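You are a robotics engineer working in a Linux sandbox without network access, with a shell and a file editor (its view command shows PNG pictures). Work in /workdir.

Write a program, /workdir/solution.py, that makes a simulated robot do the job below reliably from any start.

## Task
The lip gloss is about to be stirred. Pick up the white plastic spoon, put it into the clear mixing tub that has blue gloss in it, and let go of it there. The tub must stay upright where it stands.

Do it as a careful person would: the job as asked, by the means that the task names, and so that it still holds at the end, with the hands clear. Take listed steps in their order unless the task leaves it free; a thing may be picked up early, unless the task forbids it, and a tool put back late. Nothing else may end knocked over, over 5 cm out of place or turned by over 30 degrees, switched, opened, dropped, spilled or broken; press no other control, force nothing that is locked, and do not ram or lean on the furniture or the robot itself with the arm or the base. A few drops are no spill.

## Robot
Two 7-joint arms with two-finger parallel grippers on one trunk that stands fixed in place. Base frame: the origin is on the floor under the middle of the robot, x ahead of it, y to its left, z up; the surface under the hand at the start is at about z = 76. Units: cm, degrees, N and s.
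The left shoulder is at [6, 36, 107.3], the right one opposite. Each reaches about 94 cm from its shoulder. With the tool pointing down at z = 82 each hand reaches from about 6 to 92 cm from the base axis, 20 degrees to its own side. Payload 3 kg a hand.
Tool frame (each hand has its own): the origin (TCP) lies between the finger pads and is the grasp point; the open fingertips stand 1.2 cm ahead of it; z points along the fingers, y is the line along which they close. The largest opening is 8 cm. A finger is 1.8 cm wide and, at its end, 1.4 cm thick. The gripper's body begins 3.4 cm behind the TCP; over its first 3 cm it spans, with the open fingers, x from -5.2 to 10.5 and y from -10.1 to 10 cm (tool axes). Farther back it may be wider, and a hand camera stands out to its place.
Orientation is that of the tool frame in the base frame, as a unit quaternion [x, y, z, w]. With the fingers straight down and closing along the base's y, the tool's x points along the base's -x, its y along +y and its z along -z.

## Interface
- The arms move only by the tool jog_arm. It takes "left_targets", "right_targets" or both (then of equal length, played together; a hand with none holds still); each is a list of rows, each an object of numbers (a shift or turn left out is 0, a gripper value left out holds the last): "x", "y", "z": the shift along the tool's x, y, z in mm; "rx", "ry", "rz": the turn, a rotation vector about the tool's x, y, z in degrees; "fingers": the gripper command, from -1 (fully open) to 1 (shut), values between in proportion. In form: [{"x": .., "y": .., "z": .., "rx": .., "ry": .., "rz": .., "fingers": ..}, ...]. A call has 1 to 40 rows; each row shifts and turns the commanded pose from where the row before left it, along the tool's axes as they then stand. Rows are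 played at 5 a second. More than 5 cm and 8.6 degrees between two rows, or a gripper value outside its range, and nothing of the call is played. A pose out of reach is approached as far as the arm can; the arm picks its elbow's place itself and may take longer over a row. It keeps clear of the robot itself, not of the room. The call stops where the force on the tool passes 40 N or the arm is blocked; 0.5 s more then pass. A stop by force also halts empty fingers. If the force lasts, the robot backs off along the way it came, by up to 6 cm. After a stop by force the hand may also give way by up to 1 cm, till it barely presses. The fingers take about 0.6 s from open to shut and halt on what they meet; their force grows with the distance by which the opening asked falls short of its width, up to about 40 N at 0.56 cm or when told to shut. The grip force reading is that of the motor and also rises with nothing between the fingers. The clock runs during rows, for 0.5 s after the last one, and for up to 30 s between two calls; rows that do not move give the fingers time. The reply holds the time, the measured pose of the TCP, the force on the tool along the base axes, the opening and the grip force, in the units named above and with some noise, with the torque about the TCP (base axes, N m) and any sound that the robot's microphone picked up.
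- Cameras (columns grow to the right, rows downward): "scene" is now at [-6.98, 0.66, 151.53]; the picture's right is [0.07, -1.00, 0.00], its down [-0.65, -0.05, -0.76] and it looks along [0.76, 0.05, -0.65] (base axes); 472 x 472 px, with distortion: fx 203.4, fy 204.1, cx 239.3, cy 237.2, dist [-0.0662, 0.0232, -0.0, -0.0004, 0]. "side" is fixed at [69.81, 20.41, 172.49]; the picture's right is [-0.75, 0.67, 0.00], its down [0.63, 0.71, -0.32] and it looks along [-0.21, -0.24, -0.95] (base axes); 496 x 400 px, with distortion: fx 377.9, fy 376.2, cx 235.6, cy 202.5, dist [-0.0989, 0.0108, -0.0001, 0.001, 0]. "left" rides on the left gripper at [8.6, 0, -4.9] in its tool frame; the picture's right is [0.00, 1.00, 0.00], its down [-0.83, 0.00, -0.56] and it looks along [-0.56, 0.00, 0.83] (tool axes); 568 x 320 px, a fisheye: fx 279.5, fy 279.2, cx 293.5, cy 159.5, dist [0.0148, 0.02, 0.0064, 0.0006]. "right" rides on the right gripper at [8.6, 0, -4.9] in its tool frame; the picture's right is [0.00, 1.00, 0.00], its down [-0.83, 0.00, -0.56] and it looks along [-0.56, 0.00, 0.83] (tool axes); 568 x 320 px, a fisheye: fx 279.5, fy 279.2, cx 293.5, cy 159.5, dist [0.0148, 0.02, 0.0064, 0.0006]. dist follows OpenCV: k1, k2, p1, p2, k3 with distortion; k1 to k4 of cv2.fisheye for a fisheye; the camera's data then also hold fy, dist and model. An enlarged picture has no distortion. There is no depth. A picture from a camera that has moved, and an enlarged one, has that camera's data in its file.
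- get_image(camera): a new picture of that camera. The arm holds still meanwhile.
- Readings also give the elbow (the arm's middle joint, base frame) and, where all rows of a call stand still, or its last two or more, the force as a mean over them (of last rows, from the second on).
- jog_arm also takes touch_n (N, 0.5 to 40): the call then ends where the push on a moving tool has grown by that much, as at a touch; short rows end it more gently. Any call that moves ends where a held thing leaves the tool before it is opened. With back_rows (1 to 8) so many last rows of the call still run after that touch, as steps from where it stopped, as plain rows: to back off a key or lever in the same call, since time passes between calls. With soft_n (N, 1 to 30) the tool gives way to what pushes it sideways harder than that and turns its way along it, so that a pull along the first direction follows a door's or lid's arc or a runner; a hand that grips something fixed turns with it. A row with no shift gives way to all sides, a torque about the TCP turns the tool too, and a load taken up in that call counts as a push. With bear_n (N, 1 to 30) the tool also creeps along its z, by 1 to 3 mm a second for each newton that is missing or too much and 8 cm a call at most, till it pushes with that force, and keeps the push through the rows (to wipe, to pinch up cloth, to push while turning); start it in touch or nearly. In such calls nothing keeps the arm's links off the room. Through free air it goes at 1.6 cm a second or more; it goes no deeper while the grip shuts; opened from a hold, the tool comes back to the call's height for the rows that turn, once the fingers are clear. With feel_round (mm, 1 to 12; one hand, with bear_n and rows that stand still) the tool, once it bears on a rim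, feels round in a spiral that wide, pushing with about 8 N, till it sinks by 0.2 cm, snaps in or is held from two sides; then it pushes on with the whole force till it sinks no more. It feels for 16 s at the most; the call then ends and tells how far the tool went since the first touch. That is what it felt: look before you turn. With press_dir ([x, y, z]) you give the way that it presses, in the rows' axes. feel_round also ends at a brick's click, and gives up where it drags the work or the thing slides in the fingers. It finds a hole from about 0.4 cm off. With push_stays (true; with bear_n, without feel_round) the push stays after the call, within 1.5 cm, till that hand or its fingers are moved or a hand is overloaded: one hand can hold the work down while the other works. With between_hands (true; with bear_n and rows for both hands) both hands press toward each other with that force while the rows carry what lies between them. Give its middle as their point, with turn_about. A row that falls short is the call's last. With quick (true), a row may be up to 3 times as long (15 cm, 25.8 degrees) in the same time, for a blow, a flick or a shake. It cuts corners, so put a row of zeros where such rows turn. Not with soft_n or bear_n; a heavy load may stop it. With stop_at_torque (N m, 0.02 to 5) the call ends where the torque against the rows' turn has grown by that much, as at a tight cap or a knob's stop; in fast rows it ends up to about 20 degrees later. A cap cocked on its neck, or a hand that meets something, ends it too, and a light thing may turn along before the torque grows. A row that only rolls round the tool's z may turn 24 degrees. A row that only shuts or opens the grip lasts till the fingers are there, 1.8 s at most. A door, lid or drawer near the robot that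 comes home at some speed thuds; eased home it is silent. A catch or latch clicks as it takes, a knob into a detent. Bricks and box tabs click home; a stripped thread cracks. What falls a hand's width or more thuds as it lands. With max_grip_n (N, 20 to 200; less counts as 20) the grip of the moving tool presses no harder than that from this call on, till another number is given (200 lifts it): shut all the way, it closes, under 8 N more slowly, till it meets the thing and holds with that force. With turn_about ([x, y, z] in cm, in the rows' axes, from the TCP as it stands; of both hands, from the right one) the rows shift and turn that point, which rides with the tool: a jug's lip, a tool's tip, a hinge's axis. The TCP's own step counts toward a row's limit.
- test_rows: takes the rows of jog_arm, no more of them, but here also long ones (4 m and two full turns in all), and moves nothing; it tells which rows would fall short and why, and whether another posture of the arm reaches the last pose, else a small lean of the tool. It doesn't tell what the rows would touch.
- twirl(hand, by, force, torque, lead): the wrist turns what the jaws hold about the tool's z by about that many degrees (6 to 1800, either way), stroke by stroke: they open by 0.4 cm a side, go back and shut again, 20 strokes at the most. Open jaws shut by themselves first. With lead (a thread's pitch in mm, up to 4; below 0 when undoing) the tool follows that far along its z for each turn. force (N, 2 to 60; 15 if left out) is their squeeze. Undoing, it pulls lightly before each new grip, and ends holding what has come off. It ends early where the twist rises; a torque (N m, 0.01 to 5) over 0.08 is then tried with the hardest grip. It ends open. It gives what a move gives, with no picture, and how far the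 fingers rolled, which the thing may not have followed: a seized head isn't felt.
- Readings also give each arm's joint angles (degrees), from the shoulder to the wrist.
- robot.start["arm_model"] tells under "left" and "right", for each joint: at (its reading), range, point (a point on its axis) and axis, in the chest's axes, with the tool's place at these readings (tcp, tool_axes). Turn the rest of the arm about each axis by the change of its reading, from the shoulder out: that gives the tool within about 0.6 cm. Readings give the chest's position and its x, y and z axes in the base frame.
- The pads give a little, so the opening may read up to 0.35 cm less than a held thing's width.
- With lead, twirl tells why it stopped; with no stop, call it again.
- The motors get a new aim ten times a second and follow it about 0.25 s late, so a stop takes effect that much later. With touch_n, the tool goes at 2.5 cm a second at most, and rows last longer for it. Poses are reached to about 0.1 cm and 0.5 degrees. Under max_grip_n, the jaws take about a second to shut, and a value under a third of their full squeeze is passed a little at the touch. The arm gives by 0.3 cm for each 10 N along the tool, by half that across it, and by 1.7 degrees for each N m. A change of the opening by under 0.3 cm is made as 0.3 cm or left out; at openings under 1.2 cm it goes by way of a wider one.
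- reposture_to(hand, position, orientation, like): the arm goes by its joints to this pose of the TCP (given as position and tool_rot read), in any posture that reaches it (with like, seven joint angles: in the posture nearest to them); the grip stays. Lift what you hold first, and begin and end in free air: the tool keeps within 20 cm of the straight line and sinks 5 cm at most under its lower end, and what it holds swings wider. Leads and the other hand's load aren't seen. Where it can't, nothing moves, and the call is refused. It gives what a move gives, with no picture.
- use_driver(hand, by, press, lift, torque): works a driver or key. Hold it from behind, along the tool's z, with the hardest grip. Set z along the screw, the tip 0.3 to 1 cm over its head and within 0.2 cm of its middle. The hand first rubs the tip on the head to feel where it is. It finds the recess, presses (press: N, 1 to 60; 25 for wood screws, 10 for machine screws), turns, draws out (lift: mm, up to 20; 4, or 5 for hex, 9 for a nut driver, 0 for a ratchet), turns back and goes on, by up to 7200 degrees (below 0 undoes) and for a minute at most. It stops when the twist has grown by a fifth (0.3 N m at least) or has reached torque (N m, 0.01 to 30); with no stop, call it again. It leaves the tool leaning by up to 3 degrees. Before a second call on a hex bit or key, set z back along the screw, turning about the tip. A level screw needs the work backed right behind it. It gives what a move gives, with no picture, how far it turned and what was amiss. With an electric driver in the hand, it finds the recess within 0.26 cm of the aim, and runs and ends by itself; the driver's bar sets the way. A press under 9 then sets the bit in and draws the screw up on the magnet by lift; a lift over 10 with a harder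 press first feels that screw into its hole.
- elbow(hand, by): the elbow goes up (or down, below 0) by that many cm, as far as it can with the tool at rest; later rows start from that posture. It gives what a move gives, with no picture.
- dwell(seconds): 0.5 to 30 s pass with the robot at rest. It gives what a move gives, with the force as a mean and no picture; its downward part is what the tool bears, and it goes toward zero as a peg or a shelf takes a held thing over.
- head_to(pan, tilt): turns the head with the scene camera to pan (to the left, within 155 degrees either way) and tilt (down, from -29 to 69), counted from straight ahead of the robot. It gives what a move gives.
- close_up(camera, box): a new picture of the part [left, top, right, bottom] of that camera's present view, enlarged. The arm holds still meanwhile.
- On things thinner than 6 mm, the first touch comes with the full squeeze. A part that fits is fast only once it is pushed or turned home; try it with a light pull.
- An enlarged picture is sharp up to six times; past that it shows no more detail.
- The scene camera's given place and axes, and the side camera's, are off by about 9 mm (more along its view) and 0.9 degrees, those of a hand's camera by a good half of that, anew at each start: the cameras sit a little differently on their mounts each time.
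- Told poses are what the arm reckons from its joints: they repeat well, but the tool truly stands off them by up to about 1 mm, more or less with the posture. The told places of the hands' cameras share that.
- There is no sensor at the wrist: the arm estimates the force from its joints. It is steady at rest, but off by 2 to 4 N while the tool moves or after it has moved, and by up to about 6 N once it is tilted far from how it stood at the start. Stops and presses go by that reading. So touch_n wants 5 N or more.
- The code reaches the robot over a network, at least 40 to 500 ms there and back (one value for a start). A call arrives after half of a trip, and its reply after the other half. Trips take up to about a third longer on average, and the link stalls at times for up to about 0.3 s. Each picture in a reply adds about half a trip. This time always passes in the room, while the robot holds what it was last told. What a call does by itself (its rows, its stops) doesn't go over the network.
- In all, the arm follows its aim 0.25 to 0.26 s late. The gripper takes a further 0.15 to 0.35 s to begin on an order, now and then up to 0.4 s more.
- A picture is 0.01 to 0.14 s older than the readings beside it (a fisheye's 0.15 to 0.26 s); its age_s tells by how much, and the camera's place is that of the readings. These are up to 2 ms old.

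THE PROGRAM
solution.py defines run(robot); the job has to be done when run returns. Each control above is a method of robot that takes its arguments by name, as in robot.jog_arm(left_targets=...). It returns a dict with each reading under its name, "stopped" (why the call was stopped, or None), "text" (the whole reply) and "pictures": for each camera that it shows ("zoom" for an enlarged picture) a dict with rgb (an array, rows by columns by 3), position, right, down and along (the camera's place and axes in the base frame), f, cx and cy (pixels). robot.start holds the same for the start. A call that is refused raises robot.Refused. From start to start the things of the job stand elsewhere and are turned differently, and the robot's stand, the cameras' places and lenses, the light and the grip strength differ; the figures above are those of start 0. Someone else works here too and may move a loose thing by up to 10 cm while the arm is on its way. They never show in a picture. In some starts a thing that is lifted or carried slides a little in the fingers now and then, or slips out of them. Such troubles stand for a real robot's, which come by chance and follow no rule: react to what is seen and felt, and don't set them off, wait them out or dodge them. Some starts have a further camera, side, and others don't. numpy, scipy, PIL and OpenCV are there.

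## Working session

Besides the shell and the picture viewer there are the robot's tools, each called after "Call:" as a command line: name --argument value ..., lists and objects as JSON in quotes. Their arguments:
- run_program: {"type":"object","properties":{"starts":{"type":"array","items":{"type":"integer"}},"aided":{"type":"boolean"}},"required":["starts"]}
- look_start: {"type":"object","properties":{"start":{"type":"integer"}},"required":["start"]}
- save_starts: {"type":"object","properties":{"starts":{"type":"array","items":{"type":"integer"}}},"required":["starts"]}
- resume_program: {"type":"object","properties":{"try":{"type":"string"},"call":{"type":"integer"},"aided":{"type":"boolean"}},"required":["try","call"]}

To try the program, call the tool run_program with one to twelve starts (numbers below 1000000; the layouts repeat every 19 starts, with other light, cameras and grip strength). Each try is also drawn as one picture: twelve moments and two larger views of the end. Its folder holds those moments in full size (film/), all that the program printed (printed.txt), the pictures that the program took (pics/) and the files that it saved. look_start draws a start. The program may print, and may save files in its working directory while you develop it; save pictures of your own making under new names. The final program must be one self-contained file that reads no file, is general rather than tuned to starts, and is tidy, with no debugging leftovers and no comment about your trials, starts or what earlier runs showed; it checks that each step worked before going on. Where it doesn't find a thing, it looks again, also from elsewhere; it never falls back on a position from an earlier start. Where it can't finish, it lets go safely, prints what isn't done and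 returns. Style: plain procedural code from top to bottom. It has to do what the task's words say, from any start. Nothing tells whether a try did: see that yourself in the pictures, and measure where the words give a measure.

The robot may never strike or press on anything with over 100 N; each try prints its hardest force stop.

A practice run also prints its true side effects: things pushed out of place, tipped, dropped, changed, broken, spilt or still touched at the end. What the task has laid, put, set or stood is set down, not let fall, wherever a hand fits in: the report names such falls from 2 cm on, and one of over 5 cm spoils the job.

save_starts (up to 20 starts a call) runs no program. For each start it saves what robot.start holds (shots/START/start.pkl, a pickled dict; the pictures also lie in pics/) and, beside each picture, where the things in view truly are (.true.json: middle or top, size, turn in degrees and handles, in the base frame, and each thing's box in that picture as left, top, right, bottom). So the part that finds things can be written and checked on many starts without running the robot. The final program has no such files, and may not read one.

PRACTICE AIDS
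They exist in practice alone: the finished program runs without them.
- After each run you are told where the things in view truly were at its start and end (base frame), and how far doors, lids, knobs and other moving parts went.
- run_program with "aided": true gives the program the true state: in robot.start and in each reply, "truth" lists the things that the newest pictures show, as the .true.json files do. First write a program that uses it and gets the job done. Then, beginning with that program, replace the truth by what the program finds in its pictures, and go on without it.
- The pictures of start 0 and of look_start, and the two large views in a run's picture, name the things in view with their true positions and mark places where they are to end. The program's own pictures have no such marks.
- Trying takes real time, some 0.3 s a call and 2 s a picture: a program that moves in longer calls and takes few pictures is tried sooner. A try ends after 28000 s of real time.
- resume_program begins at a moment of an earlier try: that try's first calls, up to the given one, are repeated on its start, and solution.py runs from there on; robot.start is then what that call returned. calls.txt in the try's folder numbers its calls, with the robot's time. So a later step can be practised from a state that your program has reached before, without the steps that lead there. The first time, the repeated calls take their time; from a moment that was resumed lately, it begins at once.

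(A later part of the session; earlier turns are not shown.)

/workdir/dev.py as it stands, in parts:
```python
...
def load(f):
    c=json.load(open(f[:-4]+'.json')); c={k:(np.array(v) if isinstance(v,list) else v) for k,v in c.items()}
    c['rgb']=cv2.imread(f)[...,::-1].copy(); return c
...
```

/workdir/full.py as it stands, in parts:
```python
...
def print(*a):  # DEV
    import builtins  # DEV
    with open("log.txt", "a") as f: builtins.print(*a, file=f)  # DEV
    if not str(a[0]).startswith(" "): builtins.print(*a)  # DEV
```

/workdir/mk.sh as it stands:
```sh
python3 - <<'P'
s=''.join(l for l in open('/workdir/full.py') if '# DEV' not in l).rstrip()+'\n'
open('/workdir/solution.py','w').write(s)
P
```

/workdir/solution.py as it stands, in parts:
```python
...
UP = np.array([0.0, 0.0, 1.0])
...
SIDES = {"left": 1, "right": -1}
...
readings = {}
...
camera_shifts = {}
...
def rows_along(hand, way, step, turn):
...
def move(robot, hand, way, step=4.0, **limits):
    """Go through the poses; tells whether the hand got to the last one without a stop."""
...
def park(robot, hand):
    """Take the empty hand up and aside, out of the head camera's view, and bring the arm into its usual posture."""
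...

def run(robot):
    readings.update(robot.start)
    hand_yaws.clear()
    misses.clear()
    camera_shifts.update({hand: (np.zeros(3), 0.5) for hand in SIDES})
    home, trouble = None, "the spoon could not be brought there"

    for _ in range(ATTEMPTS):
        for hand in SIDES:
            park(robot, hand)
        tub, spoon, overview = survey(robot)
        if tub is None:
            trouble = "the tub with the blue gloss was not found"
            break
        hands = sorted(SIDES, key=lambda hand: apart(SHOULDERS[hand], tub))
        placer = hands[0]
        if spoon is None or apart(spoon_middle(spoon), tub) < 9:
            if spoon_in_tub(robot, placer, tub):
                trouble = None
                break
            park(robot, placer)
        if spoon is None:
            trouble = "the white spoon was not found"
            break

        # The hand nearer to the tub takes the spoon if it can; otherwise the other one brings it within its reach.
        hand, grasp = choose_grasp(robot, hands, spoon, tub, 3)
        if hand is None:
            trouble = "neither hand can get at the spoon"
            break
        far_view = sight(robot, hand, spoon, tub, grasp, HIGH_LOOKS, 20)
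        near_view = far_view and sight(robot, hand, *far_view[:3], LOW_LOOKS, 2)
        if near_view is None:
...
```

```bash
cd /workdir && for d in runs/024_start4001 runs/024_start4005; do echo == $d; ls $d/film | tr '\n' ' '; echo; for f in $d/pics/*left*.json $d/pics/*right*.json; do python3 -c "
import json,sys
j=json.load(open('$f')); print('$f'.split('/')[-1], j.get('position'), j.get('along'))"; done; done; for d in runs/024_start40*; do echo $d; awk 'NR>1{d=$2-p; if($4=="jog_arm") printf "%d:%.1f ", $1, d} {p=$2}' $d/calls.txt; echo; done | head -14
```

```text
== runs/024_start4001
00_0s.png 01_6s.png 02_17s.png 03_23s.png 04_29s.png 05_38s.png 06_45s.png 07_58s.png 08_65s.png 09_72s.png 10_85s.png 11_86s.png 
000_left.json [47.31, 25.07, 117.37] [0.5603, 0.0002, -0.8282]
014_left.json [34.2, 7.9, 101.02] [0.1588, -0.5414, -0.8256]
017_left.json [35.31, 3.91, 91.04] [0.1561, -0.537, -0.8291]
038_left.json [35.04, 9.9, 101.1] [0.1013, -0.553, -0.8271]
041_left.json [35.85, 6.01, 90.94] [0.1124, -0.5556, -0.8239]
052_left.json [70.78, 9.47, 101.48] [-0.0718, 0.0257, -0.9971]
055_left.json [78.54, 6.99, 100.65] [-0.053, 0.0202, -0.9984]
059_left.json [78.66, 6.95, 91.58] [-0.0933, 0.0388, -0.9949]
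063_left.json [72.13, 9.56, 101.52] [-0.0656, 0.0272, -0.9975]
000_right.json [43.93, -16.72, 119.74] [0.5629, -0.0001, -0.8265]
== runs/024_start4005
00_0s.png 01_9s.png 02_17s.png 03_30s.png 04_43s.png 05_50s.png 06_59s.png 07_71s.png 08_83s.png 09_95s.png 10_102s.png 11_107s.png 
000_left.json [40.01, 17.52, 109.34] [0.563, 0.0011, -0.8265]
044_left.json [45.09, -14.72, 101.1] [0.5627, 0.0013, -0.8266]
047_left.json [45.95, -13.08, 91.08] [0.5631, 0.0008, -0.8264]
060_left.json [80.63, 8.94, 101.45] [-0.0689, 0.024, -0.9974]
063_left.json [87.24, 7.77, 101.03] [0.1113, -0.036, -0.9931]
067_left.json [87.38, 7.76, 92.52] [0.1028, -0.0361, -0.9941]
071_left.json [82.48, 9.47, 101.51] [-0.0651, 0.0232, -0.9976]
000_right.json [41.27, -35.01, 109.58] [0.563, 0.0005, -0.8265]
014_right.json [67.89, -17.41, 101.17] [0.0168, -0.5591, -0.8289]
017_right.json [65.23, -18.53, 90.92] [0.0026, -0.5656, -0.8246]
runs/024_start4000
2:2.0 3:2.5 4:2.2 11:4.5 14:1.6 17:2.0 18:4.4 19:1.2 20:1.7 21:4.1 22:2.5 25:1.8 28:4.8 30:1.9 31:1.7 32:1.3 34:1.8 35:4.8 36:2.3 37:1.8 
runs/024_start4001
2:1.7 3:2.4 4:1.8 11:3.2 14:1.3 17:1.8 18:3.7 19:1.0 20:1.5 21:1.4 22:1.9 23:3.4 24:1.6 31:2.9 34:1.3 37:1.8 38:3.7 39:1.0 40:1.5 41:4.6 42:2.4 45:1.8 48:4.6 50:1.6 51:1.5 52:1.2 54:1.5 55:4.6 56:2.4 57:1.6 
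runs/024_start4002
2:1.9 3:2.4 4:2.0 11:3.7 14:1.4 17:1.9 18:4.2 19:1.1 20:1.6 21:4.7 22:2.8 23:2.6 26:1.6 29:4.4 31:1.7 32:1.7 33:1.2 35:1.7 36:4.6 37:2.3 39:1.7 
runs/024_start4003
2:2.0 3:2.5 4:2.0 11:4.7 12:3.2 15:1.5 18:1.8 19:3.9 20:1.0 21:1.7 22:3.6 23:2.5 26:1.6 29:4.4 31:1.7 32:1.7 33:1.2 35:1.8 36:4.7 37:2.4 39:1.7 
runs/024_start4004
2:1.8 3:1.8 4:1.8 11:3.2 14:1.4 17:1.8 18:4.1 19:1.0 20:1.6 21:3.4 22:2.6 23:3.6 24:1.0 25:1.8 26:2.4 27:3.0 29:1.2 36:3.9 39:1.4 42:1.8 43:4.1 44:1.1 45:1.5 46:4.7 47:2.5 48:2.5 51:1.6 54:4.4 56:1.6 57:1.6 58:1.2 60:1.6 61:4.6 62:2.2 64:1.4 
runs/024_start4005
2:2.0 3:1.7 4:1.6 11:3.4 14:1.4 17:1.9 18:3.6 19:1.0 20:1.7 21:3.8 22:2.7 23:3.8 24:1.0 25:1.6 26:2.5 27:2.8 28:1.2 35:4.2 38:1.5 41:1.9 42:4.4 43:1.0 44:1.7 45:4.6 46:2.7 47:2.4 50:1.9 53:4.7 55:1.7 56:1.8 57:1.3 59:1.7 60:4.6 61:2.2 63:1.5 
runs/024_start4006
2:1.8 3:2.3 4:2.0 11:4.6 12:3.1 15:1.3 18:1.7 19:4.4 20:1.0 21:1.6 22:4.1 23:2.4 26:1.5 29:4.4 31:1.4 32:1.6 33:1.1 35:1.6 36:4.6 37:2.4 39:1.3 
```

```bash
cd /workdir && grep -h -B3 -A3 "passed its limit" runs/012_start22/log.txt runs/021_start2023/log.txt | cut -c1-230; echo; grep -h "changed by as much" runs/*/log.txt | awk '{for(i=1;i<=NF;i++) if($i ~ /^F-?[0-9]+$/) print substr($i,2)}' | sort -n | uniq -c
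```

```text
   hover mid [58.93 19.89 76.17] yaw 174.2 pitch 0 0.9
   grasp (9.0, 180, 0) gloss [79.74085185 15.12402088 77.4       ]
79.5 l [60.8 19.7 78.8] y-6 t-0 o3.19 g0 q[44, 35, -26, 120, 30, 31, -10] e0.1/0 |[59.1, 19.8, 76.2] 174 4 |[81.0, 15.0, 79.9] -76 0
83.1 l [60.8 19.7 77.2] y-6 t0 o3.19 g0 q[44, 38, -26, 119, 32, 30, -11] e0.5/0 STOP row 16 (left hand): the force on the tool passed its limit at 40 N (the readings are from after the stop) |[59.1, 19.8, 76.2] 174 4 |[81.0, 15.0,
84.1 l [60.8 19.7 77.4] y-6 t-0 o3.19 g0 q[44, 38, -26, 119, 32, 30, -11] e0.0/0 |[59.1, 19.8, 76.2] 174 4 |[81.0, 15.0, 79.9] -76 0
85.7 l [60.8 19.7 77.4] y-6 t0 o0.73 g43 q[44, 38, -26, 119, 32, 30, -11] |[59.1, 19.8, 76.3] 175 4 |[81.0, 15.0, 79.9] -76 0
   spot [53.  7. 76.]
--
   hover mid [45.91 20.65 75.9 ] yaw 183.3 pitch 0 0.75
   grasp (9.0, 0, 0) gloss None
151.3 l [47.8 20.7 78.5] y-177 t-0 o3.24 g0 q[37, 20, -14, 146, 19, 15, -171] e0.1/0 |[46.0, 20.6, 76.2] -177 9 |[72.3, 11.2, 79.9] -70 0
154.8 l [47.8 20.7 77.2] y-177 t-0 o3.24 g0 q[36, 23, -12, 145, 20, 14, -171] e0.7/0 F-0 STOP row 14 (left hand): the force on the tool passed its limit at 40 N (the readings are from after the stop) |[46.0, 20.6, 76.2] -177 9 |[7
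156.1 l [47.8 20.7 77.3] y-177 t-0 o3.24 g0 q[37, 22, -13, 145, 20, 14, -171] e0.0/0 |[46.0, 20.6, 76.2] -177 9 |[72.3, 11.2, 79.9] -70 0
157.9 l [47.8 20.7 77.3] y-177 t-0 o0.72 g35 q[37, 22, -13, 145, 20, 14, -171] |[46.0, 20.6, 76.3] -176 7 |[72.3, 11.2, 79.9] -70 0
160.2 l [51.3 20.3 91. ] y-199 t1 o0.7 g36 q[37, 4, -17, 141, 2, 35, -182] e0.1/1 |[49.5, 20.9, 89.9] 161 6 |[72.3, 11.2, 79.9] -70 0

      7 -1
      9 -0
     15 0
     56 1
     26 2
      5 3
      1 4
```

```bash
cd /workdir && python3 - <<'P'
s=open('final_candidate_1.py').read()
s=s[:s.index('def run(robot):')]
s+='''def run(robot):
    readings.update(robot.start)
    camera_shifts.update({hand: (np.zeros(3), 0.5) for hand in SIDES})
    hand = "left"
    park(robot, hand)
    rng = np.random.default_rng(int(abs(readings["right_position"][0]) * 100))
    out = {}
    for k in range(16):
        p = np.array([rng.uniform(50, 54), rng.uniform(18, 28), 0]); yaw = rng.uniform(-170, 60)
        move(robot, hand, [(p + 84 * UP, yaw, 0.0)])
        for step in (0.04, 0.07, 0.11, 0.11, 0.2):
            move(robot, hand, [(p + (77.65 + rng.uniform(0, .1)) * UP, yaw, 0.0)], step=2.5)
            rows = rows_along(hand, [(p + 76.6 * UP, yaw, 0.0)], step, 7.5) + [{}]
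            readings.update(robot.jog_arm(left_targets=rows[:40], touch_n=6))
            st = readings["stopped"] or "none"
            kind = "LIMIT" if "limit" in st else "touch" if "changed" in st else st
            out.setdefault(step, []).append((kind, readings["left_position"][2]))
            if kind == "LIMIT":
                print(step, st[:120])
            move(robot, hand, [(p + 79 * UP, yaw, 0.0)])
    park(robot, hand)
    for step, v in out.items():
        z = [b for a, b in v]
        print(step, {k: [a for a, b in v].count(k) for k in set(a for a, b in v)}, min(z), max(z))
'''
open('exp_touch.py','w').write(s); open('solution.py','w').write(s)
P
```

```text
(no output)
```

Call:
run_program --starts '[4001,4005,22,2023]' --aided true

```text
start 4001: the program ran to its end; ended at 435 s after 262 calls; force stops 0; side effects: none; picture: runs/029_start4001/film.png
truly, at the start (base frame, cm): plastic spoon middle [38.4, -5.9, 76.2], turned -74.0 degrees; mixing tub middle [71.0, 10.0, 79.9], turned -76.0 degrees; kitchen scale tare button middle [62.4, 45.5, 77.9], slid to -0.0 (shut 0.0, open 0.2); pigment pouch middle [68.9, -4.0, 76.8], turned -42.0 degrees; pigment pouch middle [66.1, -33.1, 76.3], turned -86.0 degrees
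truly, at the end (base frame, cm): plastic spoon middle [38.4, -5.9, 76.2], turned -74.0 degrees; mixing tub middle [71.0, 10.0, 79.9], turned -76.0 degrees; kitchen scale tare button middle [62.4, 45.5, 77.9], slid to -0.0 (shut 0.0, open 0.2); pigment pouch middle [68.9, -4.0, 76.8], turned -42.0 degrees; pigment pouch middle [66.1, -33.1, 76.3], turned -86.0 degrees
truly, parts that move: kitchen scale tare button slides from 0 (shut) to 2 (open) mm: -0 at the start, -0 to -0 on the way, -0 at the end; blue pouch zip turns from 0 (shut) to 70 (open) degrees: -0 at the start, -0 to -0 on the way, -0 at the end
0.04 {'touch': 16} 77.13 77.18
0.07 {'touch': 16} 77.14 77.19
0.11 {'touch': 32} 77.13 77.19
0.2 {'touch': 16} 77.14 77.18

start 4005: the program ran to its end; ended at 443 s after 262 calls; force stops 3, the hardest at 40 N; side effects: none; picture: runs/029_start4005/film.png
truly, at the start (base frame, cm): plastic spoon middle [65.1, -28.7, 76.2], turned -90.0 degrees; mixing tub middle [81.0, 10.0, 79.9], turned -76.0 degrees; pigment pouch middle [76.1, -33.1, 76.3], turned -86.0 degrees; pigment pouch middle [75.8, -43.8, 76.3], turned -93.0 degrees; red pouch zip middle [80.3, -32.8, 76.3], turned to -0.0 degrees (shut 0.0, open 70.0); purple pouch zip middle [80.0, -44.0, 76.3], turned to -0.0 degrees (shut 0.0, open 70.0); mini spatula middle [73.0, -60.7, 76.3], turned -95.0 degrees
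truly, at the end (base frame, cm): plastic spoon middle [65.1, -28.7, 76.2], turned -90.0 degrees; mixing tub middle [81.0, 10.0, 79.9], turned -76.0 degrees; pigment pouch middle [76.1, -33.1, 76.3], turned -86.0 degrees; pigment pouch middle [75.8, -43.8, 76.3], turned -93.0 degrees; red pouch zip middle [80.3, -32.8, 76.3], turned to -0.0 degrees (shut 0.0, open 70.0); purple pouch zip middle [80.0, -44.0, 76.3], turned to -0.0 degrees (shut 0.0, open 70.0); mini spatula middle [73.0, -60.7, 76.3], turned -95.0 degrees
truly, parts that move: red pouch zip turns from 0 (shut) to 70 (open) degrees: -0 at the start, -0 to -0 on the way, -0 at the end; purple pouch zip turns from 0 (shut) to 70 (open) degrees: -0 at the start, -0 to -0 on the way, -0 at the end; kitchen scale tare button slides from 0 (shut) to 2 (open) mm: -0 at the start, -0 to -0 on the way, -0 at the end; blue pouch zip turns from 0 (shut) to 70 (open) degrees: -0 at the start, -0 to -0 on the way, -0 at the end
0.11 stopped in row 7 (left hand): the force on the tool passed its limit at 40 N (the readings are from after the stop); the
0.2 stopped in row 5 (left hand): the force on the tool passed its limit at 40 N (the readings are from after the stop); the
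0.11 stopped in row 7 (left hand): the force on the tool passed its limit at 40 N (the readings are from after the stop); the
0.04 {'touch': 16} 77.21 77.23
0.07 {'touch': 16} 77.2 77.24
0.11 {'touch': 30, 'LIMIT': 2} 77.2 77.25
0.2 {'touch': 15, 'LIMIT': 1} 77.2 77.25

start 22: the program ran to its end; ended at 422 s after 262 calls; force stops 2, the hardest at 40 N; side effects: none; picture: runs/029_start22/film.png
truly, at the start (base frame, cm): plastic spoon middle [51.2, 4.1, 76.2], turned -71.0 degrees; mixing tub middle [81.0, 15.0, 79.9], turned -76.0 degrees; pigment pouch middle [76.1, -28.1, 76.3], turned -86.0 degrees; pigment pouch middle [78.9, 1.1, 76.8], turned -42.0 degrees
truly, at the end (base frame, cm): plastic spoon middle [51.2, 4.1, 76.2], turned -71.0 degrees; mixing tub middle [81.0, 15.0, 79.9], turned -76.0 degrees; pigment pouch middle [76.1, -28.1, 76.3], turned -86.0 degrees; pigment pouch middle [78.9, 1.1, 76.8], turned -42.0 degrees
truly, parts that move: kitchen scale tare button slides from 0 (shut) to 2 (open) mm: -0 at the start, -0 to -0 on the way, -0 at the end; blue pouch zip turns from 0 (shut) to 70 (open) degrees: -0 at the start, -0 to -0 on the way, -0 at the end
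0.2 stopped in row 4 (left hand): the force on the tool passed its limit at 40 N (the readings are from after the stop); the
0.11 stopped in row 6 (left hand): the force on the tool passed its limit at 40 N (the readings are from after the stop); the
0.04 {'touch': 16} 77.21 77.25
0.07 {'touch': 16} 77.21 77.25
0.11 {'LIMIT': 1, 'touch': 31} 77.21 77.26
0.2 {'LIMIT': 1, 'touch': 15} 77.21 77.26

start 2023: the program ran to its end; ended at 524 s after 265 calls; force stops 1, the hardest at 40 N; side effects: none; picture: runs/029_start2023/film.png
truly, at the start (base frame, cm): plastic spoon middle [55.8, -7.9, 76.2], turned -82.0 degrees; mixing tub middle [76.0, 10.0, 79.9], turned -76.0 degrees; pigment pouch middle [71.1, -33.1, 76.3], turned -86.0 degrees
truly, at the end (base frame, cm): plastic spoon middle [55.8, -7.9, 76.2], turned -82.0 degrees; mixing tub middle [76.0, 10.0, 79.9], turned -76.0 degrees; pigment pouch middle [71.1, -33.1, 76.3], turned -86.0 degrees
truly, parts that move: kitchen scale tare button slides from 0 (shut) to 2 (open) mm: -0 at the start, -0 to -0 on the way, -0 at the end; blue pouch zip turns from 0 (shut) to 70 (open) degrees: -0 at the start, -0 to -0 on the way, -0 at the end
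0.04 stopped in row 17 (left hand): the force on the tool passed its limit at 40 N (the readings are from after the stop); th
0.04 {'LIMIT': 1, 'touch': 15} 77.16 77.19
0.07 {'touch': 16} 77.15 77.22
0.11 {'touch': 32} 77.14 77.21
0.2 {'touch': 16} 77.16 77.21
```

```bash
cd /workdir && cp final_candidate_1.py solution.py
```

```text
(no output)
```

```bash
cd /workdir && sh mk.sh && md5sum solution.py final_candidate_1.py
```

```text
6115b21980335ee923c07fa0602824fb  solution.py
6115b21980335ee923c07fa0602824fb  final_candidate_1.py
```

Call:
run_program --starts '[4012,4013,4014,4015,4016,4017,4018,4019,4020,4021,4022,4023]'

```text
start 4012: the program ran to its end; ended at 60 s after 37 calls; force stops 0; side effects: none; picture: runs/030_start4012/film.png
truly, at the start (base frame, cm): plastic spoon middle [51.2, 4.1, 76.2], turned -71.0 degrees; mixing tub middle [81.0, 15.0, 79.9], turned -76.0 degrees; pigment pouch middle [76.1, -28.1, 76.3], turned -86.0 degrees; kitchen scale tare button middle [72.4, 50.5, 77.9], slid to -0.0 (shut 0.0, open 0.2); pigment pouch middle [78.9, 1.0, 76.8], turned -42.0 degrees; red pouch zip middle [80.2, -27.8, 76.3], turned to -0.0 degrees (shut 0.0, open 70.0); pigment pouch middle [75.8, -38.8, 76.3], turned -93.0 degrees; blue pouch zip middle [81.7, 4.1, 76.8], turned to -0.0 degrees (shut 0.0, open 70.0)
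truly, at the end (base frame, cm): plastic spoon middle [83.3, 14.2, 80.4], turned 164.0 degrees; mixing tub middle [81.0, 15.0, 79.9], turned -76.0 degrees
truly, parts that move: kitchen scale tare button slides from 0 (shut) to 2 (open) mm: -0 at the start, -0 to -0 on the way, -0 at the end; red pouch zip turns from 0 (shut) to 70 (open) degrees: -0 at the start, -0 to -0 on the way, -0 at the end; blue pouch zip turns from 0 (shut) to 70 (open) degrees: -0 at the start, -0 to -0 on the way, -0 at the end
Done: the spoon is in the tub.

start 4013: the program ran to its end; ended at 71 s after 37 calls; force stops 0; side effects: none; picture: runs/030_start4013/film.png
truly, at the start (base frame, cm): plastic spoon middle [36.1, 6.0, 76.2], turned -126.0 degrees; mixing tub middle [71.0, 20.0, 79.9], turned -76.0 degrees; pigment pouch middle [66.1, -23.1, 76.3], turned -86.0 degrees; red pouch zip middle [70.3, -22.8, 76.3], turned to -0.0 degrees (shut 0.0, open 70.0); pigment pouch middle [68.9, 6.1, 76.8], turned -42.0 degrees; filler lever middle [88.9, -35.1, 97.9], turned to -0.0 degrees (shut 0.0, open 50.0); pigment pouch middle [65.8, -33.8, 76.3], turned -93.0 degrees; blue pouch zip middle [71.7, 9.2, 76.8], turned to -0.0 degrees (shut 0.0, open 70.0); purple pouch zip middle [70.0, -34.0, 76.3], turned to -0.0 degrees (shut 0.0, open 70.0); kitchen scale tare button middle [62.4, 55.5, 77.9], slid to -0.0 (shut 0.0, open 0.2); foil pouch middle [84.5, 4.3, 77.6], turned -12.0 degrees; work towel middle [77.8, 15.0, 76.3], its own corners [[58.8, 45.1, 76.3], [58.8, -14.9, 76.3], [96.9, -15.0, 76.3], [96.8, 45.0, 76.3]], 100% lying open; tube filler middle [95.0, -28.0, 89.8], turned -90.0 degrees
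truly, at the end (base frame, cm): plastic spoon middle [73.6, 19.3, 80.5], turned 166.0 degrees; mixing tub middle [71.0, 20.0, 79.9], turned -76.0 degrees; alcohol spray trigger middle [61.9, -68.5, 94.0], turned to -0.0 degrees (shut 0.0, open 20.0); kitchen scale tare button middle [62.4, 55.5, 77.9], slid to -0.0 (shut 0.0, open 0.2); mini spatula middle [63.0, -50.7, 76.3], turned -95.0 degrees
truly, parts that move: red pouch zip turns from 0 (shut) to 70 (open) degrees: -0 at the start, -0 to -0 on the way, -0 at the end; filler lever turns from 0 (shut) to 50 (open) degrees: -0 at the start, -0 to -0 on the way, -0 at the end; blue pouch zip turns from 0 (shut) to 70 (open) degrees: -0 at the start, -0 to -0 on the way, -0 at the end; purple pouch zip turns from 0 (shut) to 70 (open) degrees: -0 at the start, -0 to -0 on the way, -0 at the end; kitchen scale tare button slides from 0 (shut) to 2 (open) mm: -0 at the start, -0 to -0 on the way, -0 at the end; alcohol spray trigger turns from 0 (shut) to 20 (open) degrees: -0 at the start, -0 to -0 on the way, -0 at the end
Done: the spoon is in the tub.

start 4014: the program ran to its end; ended at 127 s after 80 calls; force stops 0; side effects: none; picture: runs/030_start4014/film.png
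truly, at the start (base frame, cm): plastic spoon middle [58.5, -32.3, 76.2], turned -76.0 degrees; mixing tub middle [86.0, 10.0, 79.9], turned -76.0 degrees; pigment pouch middle [81.1, -33.1, 76.3], turned -86.0 degrees; pigment pouch middle [80.8, -43.8, 76.3], turned -93.0 degrees; red pouch zip middle [85.2, -32.8, 76.3], turned to -0.0 degrees (shut 0.0, open 70.0)
truly, at the end (base frame, cm): plastic spoon middle [89.3, 9.1, 80.7], turned 162.0 degrees; mixing tub middle [86.0, 10.0, 79.9], turned -76.0 degrees
truly, parts that move: red pouch zip turns from 0 (shut) to 70 (open) degrees: -0 at the start, -0 to -0 on the way, -0 at the end; purple pouch zip turns from 0 (shut) to 70 (open) degrees: -0 at the start, -0 to -0 on the way, -0 at the end; blue pouch zip turns from 0 (shut) to 70 (open) degrees: -0 at the start, -0 to -0 on the way, -0 at the end; kitchen scale tare button slides from 0 (shut) to 2 (open) mm: -0 at the start, -0 to -0 on the way, -0 at the end
The spoon slipped out of the fingers.
The spoon slipped out of the fingers.
Done: the spoon is in the tub.

start 4015: the program ran to its end; ended at 71 s after 39 calls; force stops 0; side effects: none; picture: runs/030_start4015/film.png
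truly, at the start (base frame, cm): plastic spoon middle [57.9, 21.6, 76.2], turned 98.0 degrees; mixing tub middle [81.0, 25.0, 79.9], turned -76.0 degrees; pigment pouch middle [78.9, 11.1, 76.8], turned -42.0 degrees; pigment pouch middle [76.1, -18.1, 76.3], turned -86.0 degrees; blue pouch zip middle [81.7, 14.2, 76.8], turned to -0.0 degrees (shut 0.0, open 70.0); red pouch zip middle [80.3, -17.8, 76.3], turned to -0.0 degrees (shut 0.0, open 70.0)
truly, at the end (base frame, cm): plastic spoon middle [84.2, 24.4, 80.6], turned 172.0 degrees; mixing tub middle [81.0, 25.0, 79.9], turned -76.0 degrees; alcohol spray trigger middle [71.9, -63.5, 94.0], turned to -0.0 degrees (shut 0.0, open 20.0)
truly, parts that move: blue pouch zip turns from 0 (shut) to 70 (open) degrees: -0 at the start, -0 to -0 on the way, -0 at the end; red pouch zip turns from 0 (shut) to 70 (open) degrees: -0 at the start, -0 to -0 on the way, -0 at the end; alcohol spray trigger turns from 0 (shut) to 20 (open) degrees: -0 at the start, -0 to -0 on the way, -0 at the end; kitchen scale tare button slides from 0 (shut) to 2 (open) mm: -0 at the start, -0 to -0 on the way, -0 at the end
Done: the spoon is in the tub.

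start 4016: the program ran to its end; ended at 71 s after 39 calls; force stops 0; side effects: none; picture: runs/030_start4016/film.png
truly, at the start (base frame, cm): plastic spoon middle [42.3, -20.2, 76.2], turned 113.0 degrees; mixing tub middle [76.0, 15.0, 79.9], turned -76.0 degrees; pigment pouch middle [71.1, -28.1, 76.3], turned -86.0 degrees; pigment pouch middle [70.8, -38.8, 76.3], turned -93.0 degrees; red pouch zip middle [75.2, -27.8, 76.3], turned to -0.0 degrees (shut 0.0, open 70.0); purple pouch zip middle [75.0, -39.0, 76.3], turned to -0.0 degrees (shut 0.0, open 70.0); filler lever middle [93.9, -40.1, 97.9], turned to -0.0 degrees (shut 0.0, open 50.0); mini spatula middle [68.0, -55.7, 76.3], turned -95.0 degrees; mini spatula middle [73.0, -55.7, 76.3], turned -86.0 degrees; alcohol spray trigger middle [66.9, -73.5, 94.0], turned to -0.0 degrees (shut 0.0, open 20.0)
truly, at the end (base frame, cm): plastic spoon middle [78.7, 14.2, 80.5], turned 163.0 degrees; mixing tub middle [76.0, 15.0, 79.9], turned -76.0 degrees
truly, parts that move: red pouch zip turns from 0 (shut) to 70 (open) degrees: -0 at the start, -0 to -0 on the way, -0 at the end; purple pouch zip turns from 0 (shut) to 70 (open) degrees: -0 at the start, -0 to -0 on the way, -0 at the end; filler lever turns from 0 (shut) to 50 (open) degrees: -0 at the start, -0 to -0 on the way, -0 at the end; alcohol spray trigger turns from 0 (shut) to 20 (open) degrees: -0 at the start, -0 to -0 on the way, -0 at the end; blue pouch zip turns from 0 (shut) to 70 (open) degrees: -0 at the start, -0 to -0 on the way, -0 at the end; kitchen scale tare button slides from 0 (shut) to 2 (open) mm: -0 at the start, -0 to -0 on the way, -0 at the end
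Done: the spoon is in the tub.

start 4017: the program ran to its end; ended at 76 s after 37 calls; force stops 0; side effects: none; picture: runs/030_start4017/film.png
truly, at the start (base frame, cm): plastic spoon middle [37.3, 12.2, 76.2], turned -85.0 degrees; mixing tub middle [71.0, 15.0, 79.9], turned -76.0 degrees; kitchen scale tare button middle [62.4, 50.5, 77.9], slid to -0.0 (shut 0.0, open 0.2); pigment pouch middle [68.9, 1.1, 76.8], turned -42.0 degrees; blue pouch zip middle [71.7, 4.2, 76.8], turned to -0.0 degrees (shut 0.0, open 70.0)
truly, at the end (base frame, cm): plastic spoon middle [73.9, 14.0, 80.5], turned 162.0 degrees; mixing tub middle [71.0, 15.0, 79.9], turned -76.0 degrees; kitchen scale tare button middle [62.4, 50.5, 77.9], slid to -0.0 (shut 0.0, open 0.2); alcohol spray trigger middle [61.9, -73.5, 94.0], turned to -0.0 degrees (shut 0.0, open 20.0); pigment pouch middle [65.8, -38.8, 76.3], turned -93.0 degrees
truly, parts that move: kitchen scale tare button slides from 0 (shut) to 2 (open) mm: -0 at the start, -0 to -0 on the way, -0 at the end; blue pouch zip turns from 0 (shut) to 70 (open) degrees: -0 at the start, -0 to -0 on the way, -0 at the end; alcohol spray trigger turns from 0 (shut) to 20 (open) degrees: -0 at the start, -0 to -0 on the way, -0 at the end
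Done: the spoon is in the tub.

start 4018: the program ran to its end; ended at 232 s after 146 calls; force stops 0; side effects: none; picture: runs/030_start4018/film.png
truly, at the start (base frame, cm): plastic spoon middle [55.8, -7.9, 76.2], turned -82.0 degrees; mixing tub middle [76.0, 10.0, 79.9], turned -76.0 degrees; pigment pouch middle [71.1, -33.1, 76.3], turned -86.0 degrees; red pouch zip middle [75.2, -32.8, 76.3], turned to -0.0 degrees (shut 0.0, open 70.0); kitchen scale tare button middle [67.4, 45.5, 77.9], slid to -0.0 (shut 0.0, open 0.2); pigment pouch middle [70.8, -43.8, 76.3], turned -93.0 degrees; filler lever middle [93.9, -45.1, 97.9], turned to -0.0 degrees (shut 0.0, open 50.0); pigment pouch middle [73.9, -4.0, 76.8], turned -42.0 degrees; purple pouch zip middle [75.0, -44.0, 76.3], turned to -0.0 degrees (shut 0.0, open 70.0); blue pouch zip middle [76.7, -0.9, 76.8], turned to -0.0 degrees (shut 0.0, open 70.0)
truly, at the end (base frame, cm): plastic spoon middle [78.3, 9.5, 80.8], turned 160.0 degrees; mixing tub middle [76.0, 10.0, 79.9], turned -76.0 degrees
truly, parts that move: red pouch zip turns from 0 (shut) to 70 (open) degrees: -0 at the start, -0 to -0 on the way, -0 at the end; kitchen scale tare button slides from 0 (shut) to 2 (open) mm: -0 at the start, -0 to -0 on the way, -0 at the end; filler lever turns from 0 (shut) to 50 (open) degrees: -0 at the start, -0 to -0 on the way, -0 at the end; purple pouch zip turns from 0 (shut) to 70 (open) degrees: -0 at the start, -0 to -0 on the way, -0 at the end; blue pouch zip turns from 0 (shut) to 70 (open) degrees: -0 at the start, -0 to -0 on the way, -0 at the end
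The spoon slipped out of the fingers.
The spoon slipped out of the fingers.
The spoon slipped out of the fingers.
The spoon slipped out of the fingers.
Done: the spoon is in the tub.

start 4019: the program ran to its end; ended at 63 s after 37 calls; force stops 0; side effects: none; picture: runs/030_start4019/film.png
truly, at the start (base frame, cm): plastic spoon middle [63.6, -9.1, 76.2], turned -118.0 degrees; mixing tub middle [81.0, 10.0, 79.9], turned -76.0 degrees; pigment pouch middle [76.1, -33.1, 76.3], turned -86.0 degrees; red pouch zip middle [80.3, -32.8, 76.3], turned to -0.0 degrees (shut 0.0, open 70.0); pigment pouch middle [75.8, -43.8, 76.3], turned -93.0 degrees
truly, at the end (base frame, cm): plastic spoon middle [83.6, 9.1, 80.4], turned 162.0 degrees; mixing tub middle [81.0, 10.0, 79.9], turned -76.0 degrees
truly, parts that move: red pouch zip turns from 0 (shut) to 70 (open) degrees: -0 at the start, -0 to -0 on the way, -0 at the end; blue pouch zip turns from 0 (shut) to 70 (open) degrees: -0 at the start, -0 to -0 on the way, -0 at the end; purple pouch zip turns from 0 (shut) to 70 (open) degrees: -0 at the start, -0 to -0 on the way, -0 at the end; kitchen scale tare button slides from 0 (shut) to 2 (open) mm: -0 at the start, -0 to -0 on the way, -0 at the end
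Done: the spoon is in the tub.

start 4020: the program ran to its end; ended at 59 s after 38 calls; force stops 0; side effects: none; picture: runs/030_start4020/film.png
truly, at the start (base frame, cm): plastic spoon middle [38.4, -5.9, 76.2], turned -74.0 degrees; mixing tub middle [71.0, 10.0, 79.9], turned -76.0 degrees; pigment pouch middle [66.1, -33.1, 76.3], turned -86.0 degrees; red pouch zip middle [70.2, -32.8, 76.3], turned to -0.0 degrees (shut 0.0, open 70.0); blue pouch zip middle [71.7, -0.9, 76.8], turned to -0.0 degrees (shut 0.0, open 70.0); work towel middle [77.8, 5.0, 76.3], its own corners [[58.8, 35.1, 76.3], [58.8, -24.9, 76.3], [96.9, -25.0, 76.3], [96.8, 35.0, 76.3]], 100% lying open; kitchen scale tare button middle [62.4, 45.5, 77.9], slid to -0.0 (shut 0.0, open 0.2); pigment pouch middle [68.9, -4.0, 76.8], turned -42.0 degrees; filler lever middle [88.9, -45.1, 97.9], turned to -0.0 degrees (shut 0.0, open 50.0); pigment pouch middle [65.8, -43.8, 76.3], turned -93.0 degrees
truly, at the end (base frame, cm): plastic spoon middle [73.8, 8.6, 80.5], turned 158.0 degrees; mixing tub middle [71.0, 10.0, 79.9], turned -76.0 degrees; kitchen scale tare button middle [62.4, 45.5, 77.9], slid to -0.0 (shut 0.0, open 0.2); pigment pouch middle [65.8, -43.8, 76.3], turned -93.0 degrees
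truly, parts that move: red pouch zip turns from 0 (shut) to 70 (open) degrees: -0 at the start, -0 to -0 on the way, -0 at the end; blue pouch zip turns from 0 (shut) to 70 (open) degrees: -0 at the start, -0 to -0 on the way, -0 at the end; kitchen scale tare button slides from 0 (shut) to 2 (open) mm: -0 at the start, -0 to -0 on the way, -0 at the end; filler lever turns from 0 (shut) to 50 (open) degrees: -0 at the start, -0 to -0 on the way, -0 at the end
Done: the spoon is in the tub.

start 4021: the program ran to its end; ended at 133 s after 79 calls; force stops 0; side effects: none; picture: runs/030_start4021/film.png
truly, at the start (base frame, cm): plastic spoon middle [52.2, -6.6, 76.2], turned 11.0 degrees; mixing tub middle [81.0, 15.0, 79.9], turned -76.0 degrees; pigment pouch middle [76.1, -28.1, 76.3], turned -86.0 degrees; pigment pouch middle [78.9, 1.0, 76.8], turned -42.0 degrees; red pouch zip middle [80.2, -27.8, 76.3], turned to -0.0 degrees (shut 0.0, open 70.0); kitchen scale tare button middle [72.4, 50.5, 77.9], slid to -0.0 (shut 0.0, open 0.2); pigment pouch middle [75.8, -38.8, 76.3], turned -93.0 degrees
truly, at the end (base frame, cm): plastic spoon middle [83.7, 14.5, 80.5], turned 165.0 degrees; mixing tub middle [81.0, 15.0, 79.9], turned -76.0 degrees
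truly, parts that move: red pouch zip turns from 0 (shut) to 70 (open) degrees: -0 at the start, -0 to -0 on the way, -0 at the end; kitchen scale tare button slides from 0 (shut) to 2 (open) mm: -0 at the start, -0 to -0 on the way, -0 at the end; blue pouch zip turns from 0 (shut) to 70 (open) degrees: -0 at the start, -0 to -0 on the way, -0 at the end; purple pouch zip turns from 0 (shut) to 70 (open) degrees: -0 at the start, -0 to -0 on the way, -0 at the end
The spoon slipped out of the fingers.
The spoon slipped out of the fingers.
Done: the spoon is in the tub.

start 4022: the program ran to its end; ended at 64 s after 39 calls; force stops 0; side effects: none; picture: runs/030_start4022/film.png
truly, at the start (base frame, cm): plastic spoon middle [39.7, -11.8, 76.2], turned 121.0 degrees; mixing tub middle [71.0, 10.0, 79.9], turned -76.0 degrees; pigment pouch middle [66.1, -33.1, 76.3], turned -86.0 degrees; red pouch zip middle [70.3, -32.8, 76.3], turned to -0.0 degrees (shut 0.0, open 70.0); pigment pouch middle [65.8, -43.8, 76.3], turned -93.0 degrees; filler lever middle [88.9, -45.1, 97.9], turned to -0.0 degrees (shut 0.0, open 50.0); kitchen scale tare button middle [62.4, 45.5, 77.9], slid to -0.0 (shut 0.0, open 0.2); purple pouch zip middle [70.0, -44.0, 76.3], turned to -0.0 degrees (shut 0.0, open 70.0); work towel middle [77.8, 5.0, 76.3], its own corners [[58.8, 35.1, 76.3], [58.8, -24.9, 76.3], [96.9, -25.0, 76.3], [96.8, 35.0, 76.3]], 100% lying open; pigment pouch middle [68.9, -3.9, 76.8], turned -42.0 degrees; blue pouch zip middle [71.7, -0.8, 76.8], turned to -0.0 degrees (shut 0.0, open 70.0); kitchen scale middle [71.0, 51.0, 76.9], turned -90.0 degrees; tube filler middle [95.0, -38.0, 89.8], turned -90.0 degrees; mini spatula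 middle [63.0, -60.7, 76.3], turned -95.0 degrees; foil pouch middle [84.5, -5.7, 77.6], turned -12.0 degrees; mini spatula middle [68.0, -60.7, 76.3], turned -86.0 degrees
truly, at the end (base frame, cm): plastic spoon middle [73.3, 9.2, 80.4], turned 158.0 degrees; mixing tub middle [71.0, 10.0, 79.9], turned -76.0 degrees; kitchen scale tare button middle [62.4, 45.5, 77.9], slid to -0.0 (shut 0.0, open 0.2); pigment pouch middle [65.8, -43.8, 76.3], turned -93.0 degrees
truly, parts that move: red pouch zip turns from 0 (shut) to 70 (open) degrees: -0 at the start, -0 to -0 on the way, -0 at the end; filler lever turns from 0 (shut) to 50 (open) degrees: -0 at the start, -0 to -0 on the way, -0 at the end; kitchen scale tare button slides from 0 (shut) to 2 (open) mm: -0 at the start, -0 to -0 on the way, -0 at the end; purple pouch zip turns from 0 (shut) to 70 (open) degrees: -0 at the start, -0 to -0 on the way, -0 at the end; blue pouch zip turns from 0 (shut) to 70 (open) degrees: -0 at the start, -0 to -0 on the way, -0 at the end
Done: the spoon is in the tub.

start 4023: the program ran to its end; ended at 137 s after 83 calls; force stops 0; side effects: none; picture: runs/030_start4023/film.png
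truly, at the start (base frame, cm): plastic spoon middle [63.3, -35.6, 76.2], turned 82.0 degrees; mixing tub middle [86.0, 10.0, 79.9], turned -76.0 degrees; pigment pouch middle [83.9, -3.9, 76.8], turned -42.0 degrees; blue pouch zip middle [86.7, -0.8, 76.8], turned to -0.0 degrees (shut 0.0, open 70.0)
truly, at the end (base frame, cm): plastic spoon middle [88.2, 9.2, 80.3], turned 162.0 degrees; mixing tub middle [86.0, 10.0, 79.9], turned -76.0 degrees
truly, parts that move: blue pouch zip turns from 0 (shut) to 70 (open) degrees: -0 at the start, -0 to -0 on the way, -0 at the end; purple pouch zip turns from 0 (shut) to 70 (open) degrees: -0 at the start, -0 to -0 on the way, -0 at the end; red pouch zip turns from 0 (shut) to 70 (open) degrees: -0 at the start, -0 to -0 on the way, -0 at the end; alcohol spray trigger turns from 0 (shut) to 20 (open) degrees: -0 at the start, -0 to -0 on the way, -0 at the end; filler lever turns from 0 (shut) to 50 (open) degrees: -0 at the start, -0 to -0 on the way, -0 at the end; mixer switch slides from 0 (shut) to 7 (open) mm: 0 at the start, 0 to 0 on the way, 0 at the end; kitchen scale tare button slides from 0 (shut) to 2 (open) mm: -0 at the start, -0 to -0 on the way, -0 at the end
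The spoon slipped out of the fingers.
Done: the spoon is in the tub.
```

```bash
cd /workdir && python3 - <<'P'
import glob
from PIL import Image, ImageDraw
ds=sorted(glob.glob('runs/024_start40*'))+sorted(glob.glob('runs/030_start40*'))
W=Image.new('RGB',(6*240,4*260))
for i,d in enumerate(ds):
    f=sorted(glob.glob(d+'/pics/*_left.png'))[-1]
    im=Image.open(f).convert('RGB'); w,h=im.size
    im=im.crop((w//2-120,h//2-110,w//2+120,h//2+150))
    ImageDraw.Draw(im).text((3,3),d[-4:],fill=(255,255,0))
    W.paste(im,((i%6)*240,(i//6)*260))
W.save('v/final_ends.png')
P
grep -c slipped runs/024_start40*/printed.txt runs/030_start40*/printed.txt | grep -v ":0"
```

```text
runs/024_start4001/printed.txt:1
runs/024_start4007/printed.txt:1
runs/024_start4009/printed.txt:2
runs/024_start4011/printed.txt:3
runs/030_start4014/printed.txt:2
runs/030_start4018/printed.txt:4
runs/030_start4021/printed.txt:2
runs/030_start4023/printed.txt:1
```

View /workdir/v/final_ends.png

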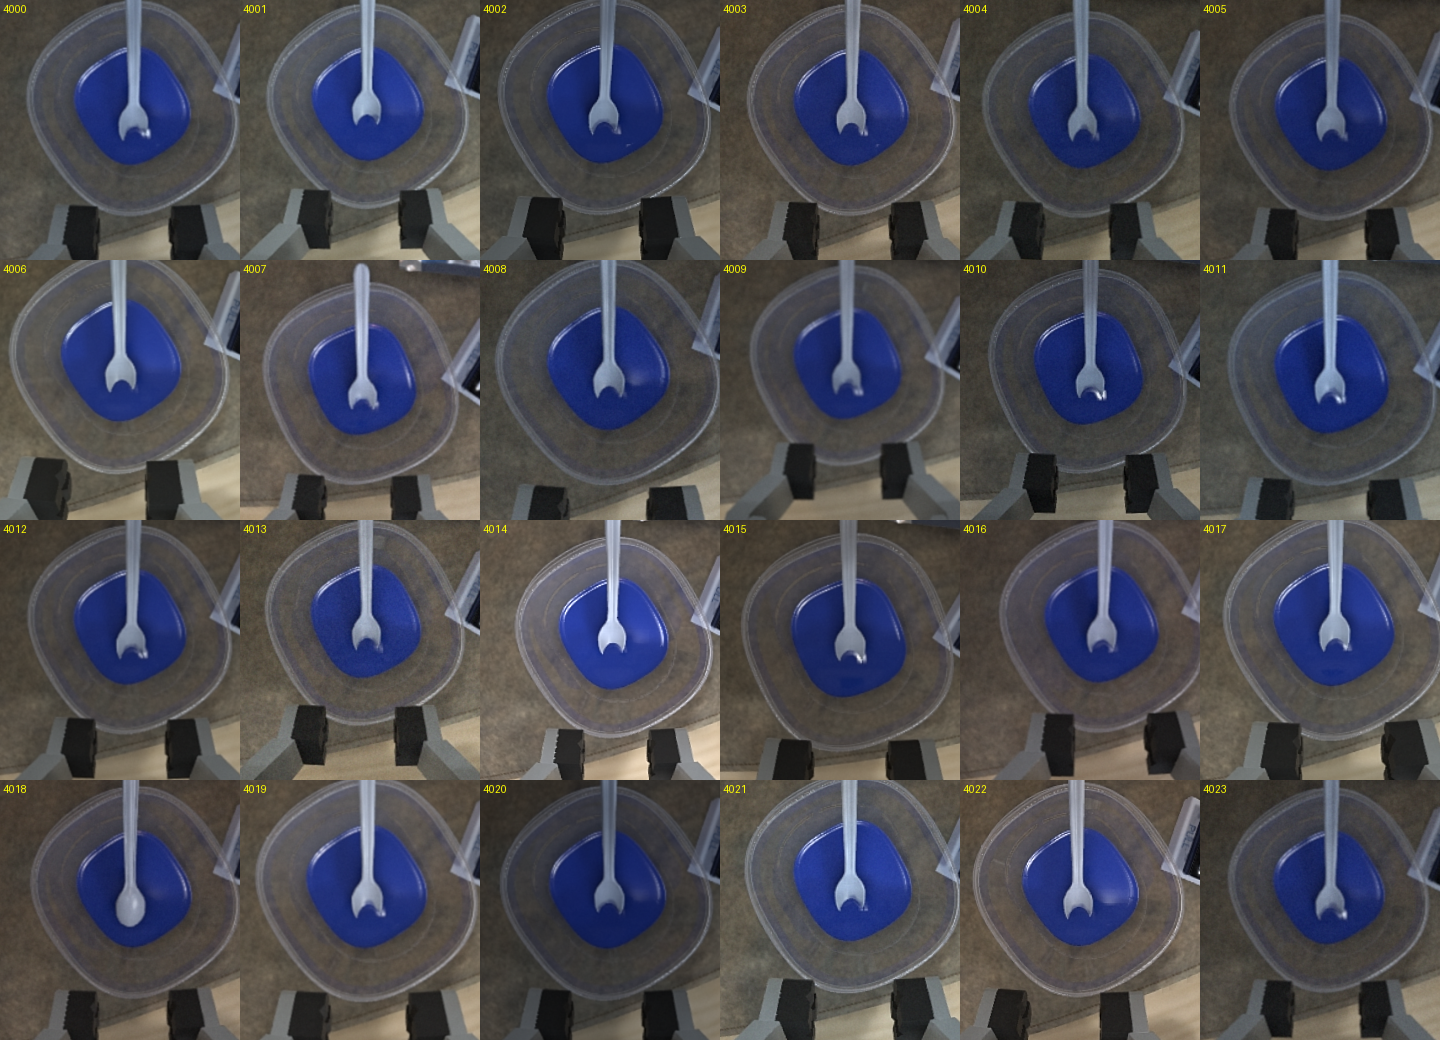

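View /workdir/runs/030_start4018/film.png

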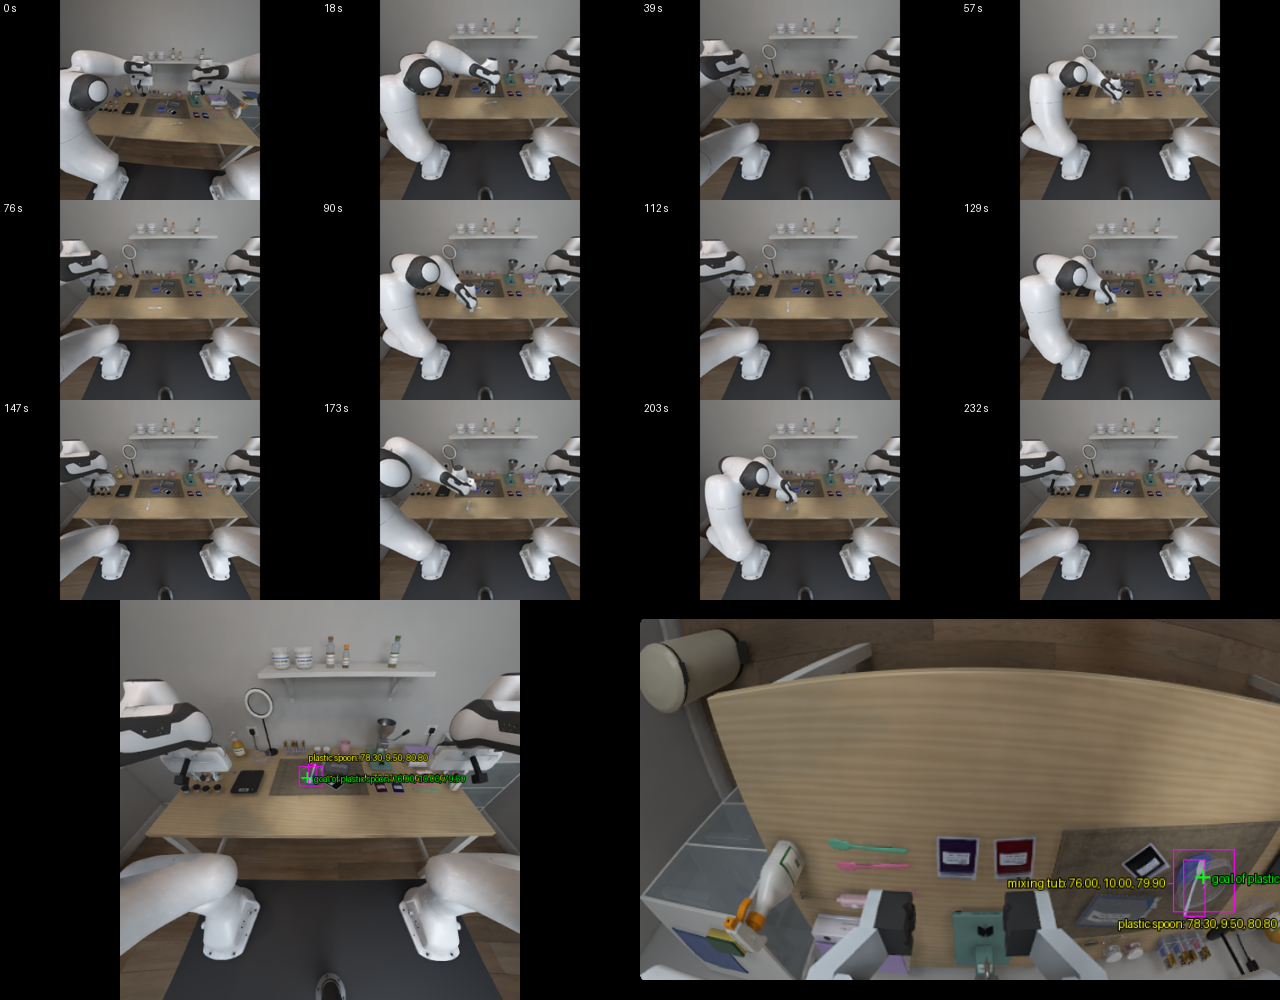

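```bash
cd /workdir && md5sum solution.py runs/030_start4023/solution.py runs/024_start4000/solution.py && grep -nE "open\(|DEV|truth|pickle|json" solution.py; python3 -m py_compile solution.py && echo ok
```

```text
6115b21980335ee923c07fa0602824fb  solution.py
6115b21980335ee923c07fa0602824fb  runs/030_start4023/solution.py
6115b21980335ee923c07fa0602824fb  runs/024_start4000/solution.py
ok
```

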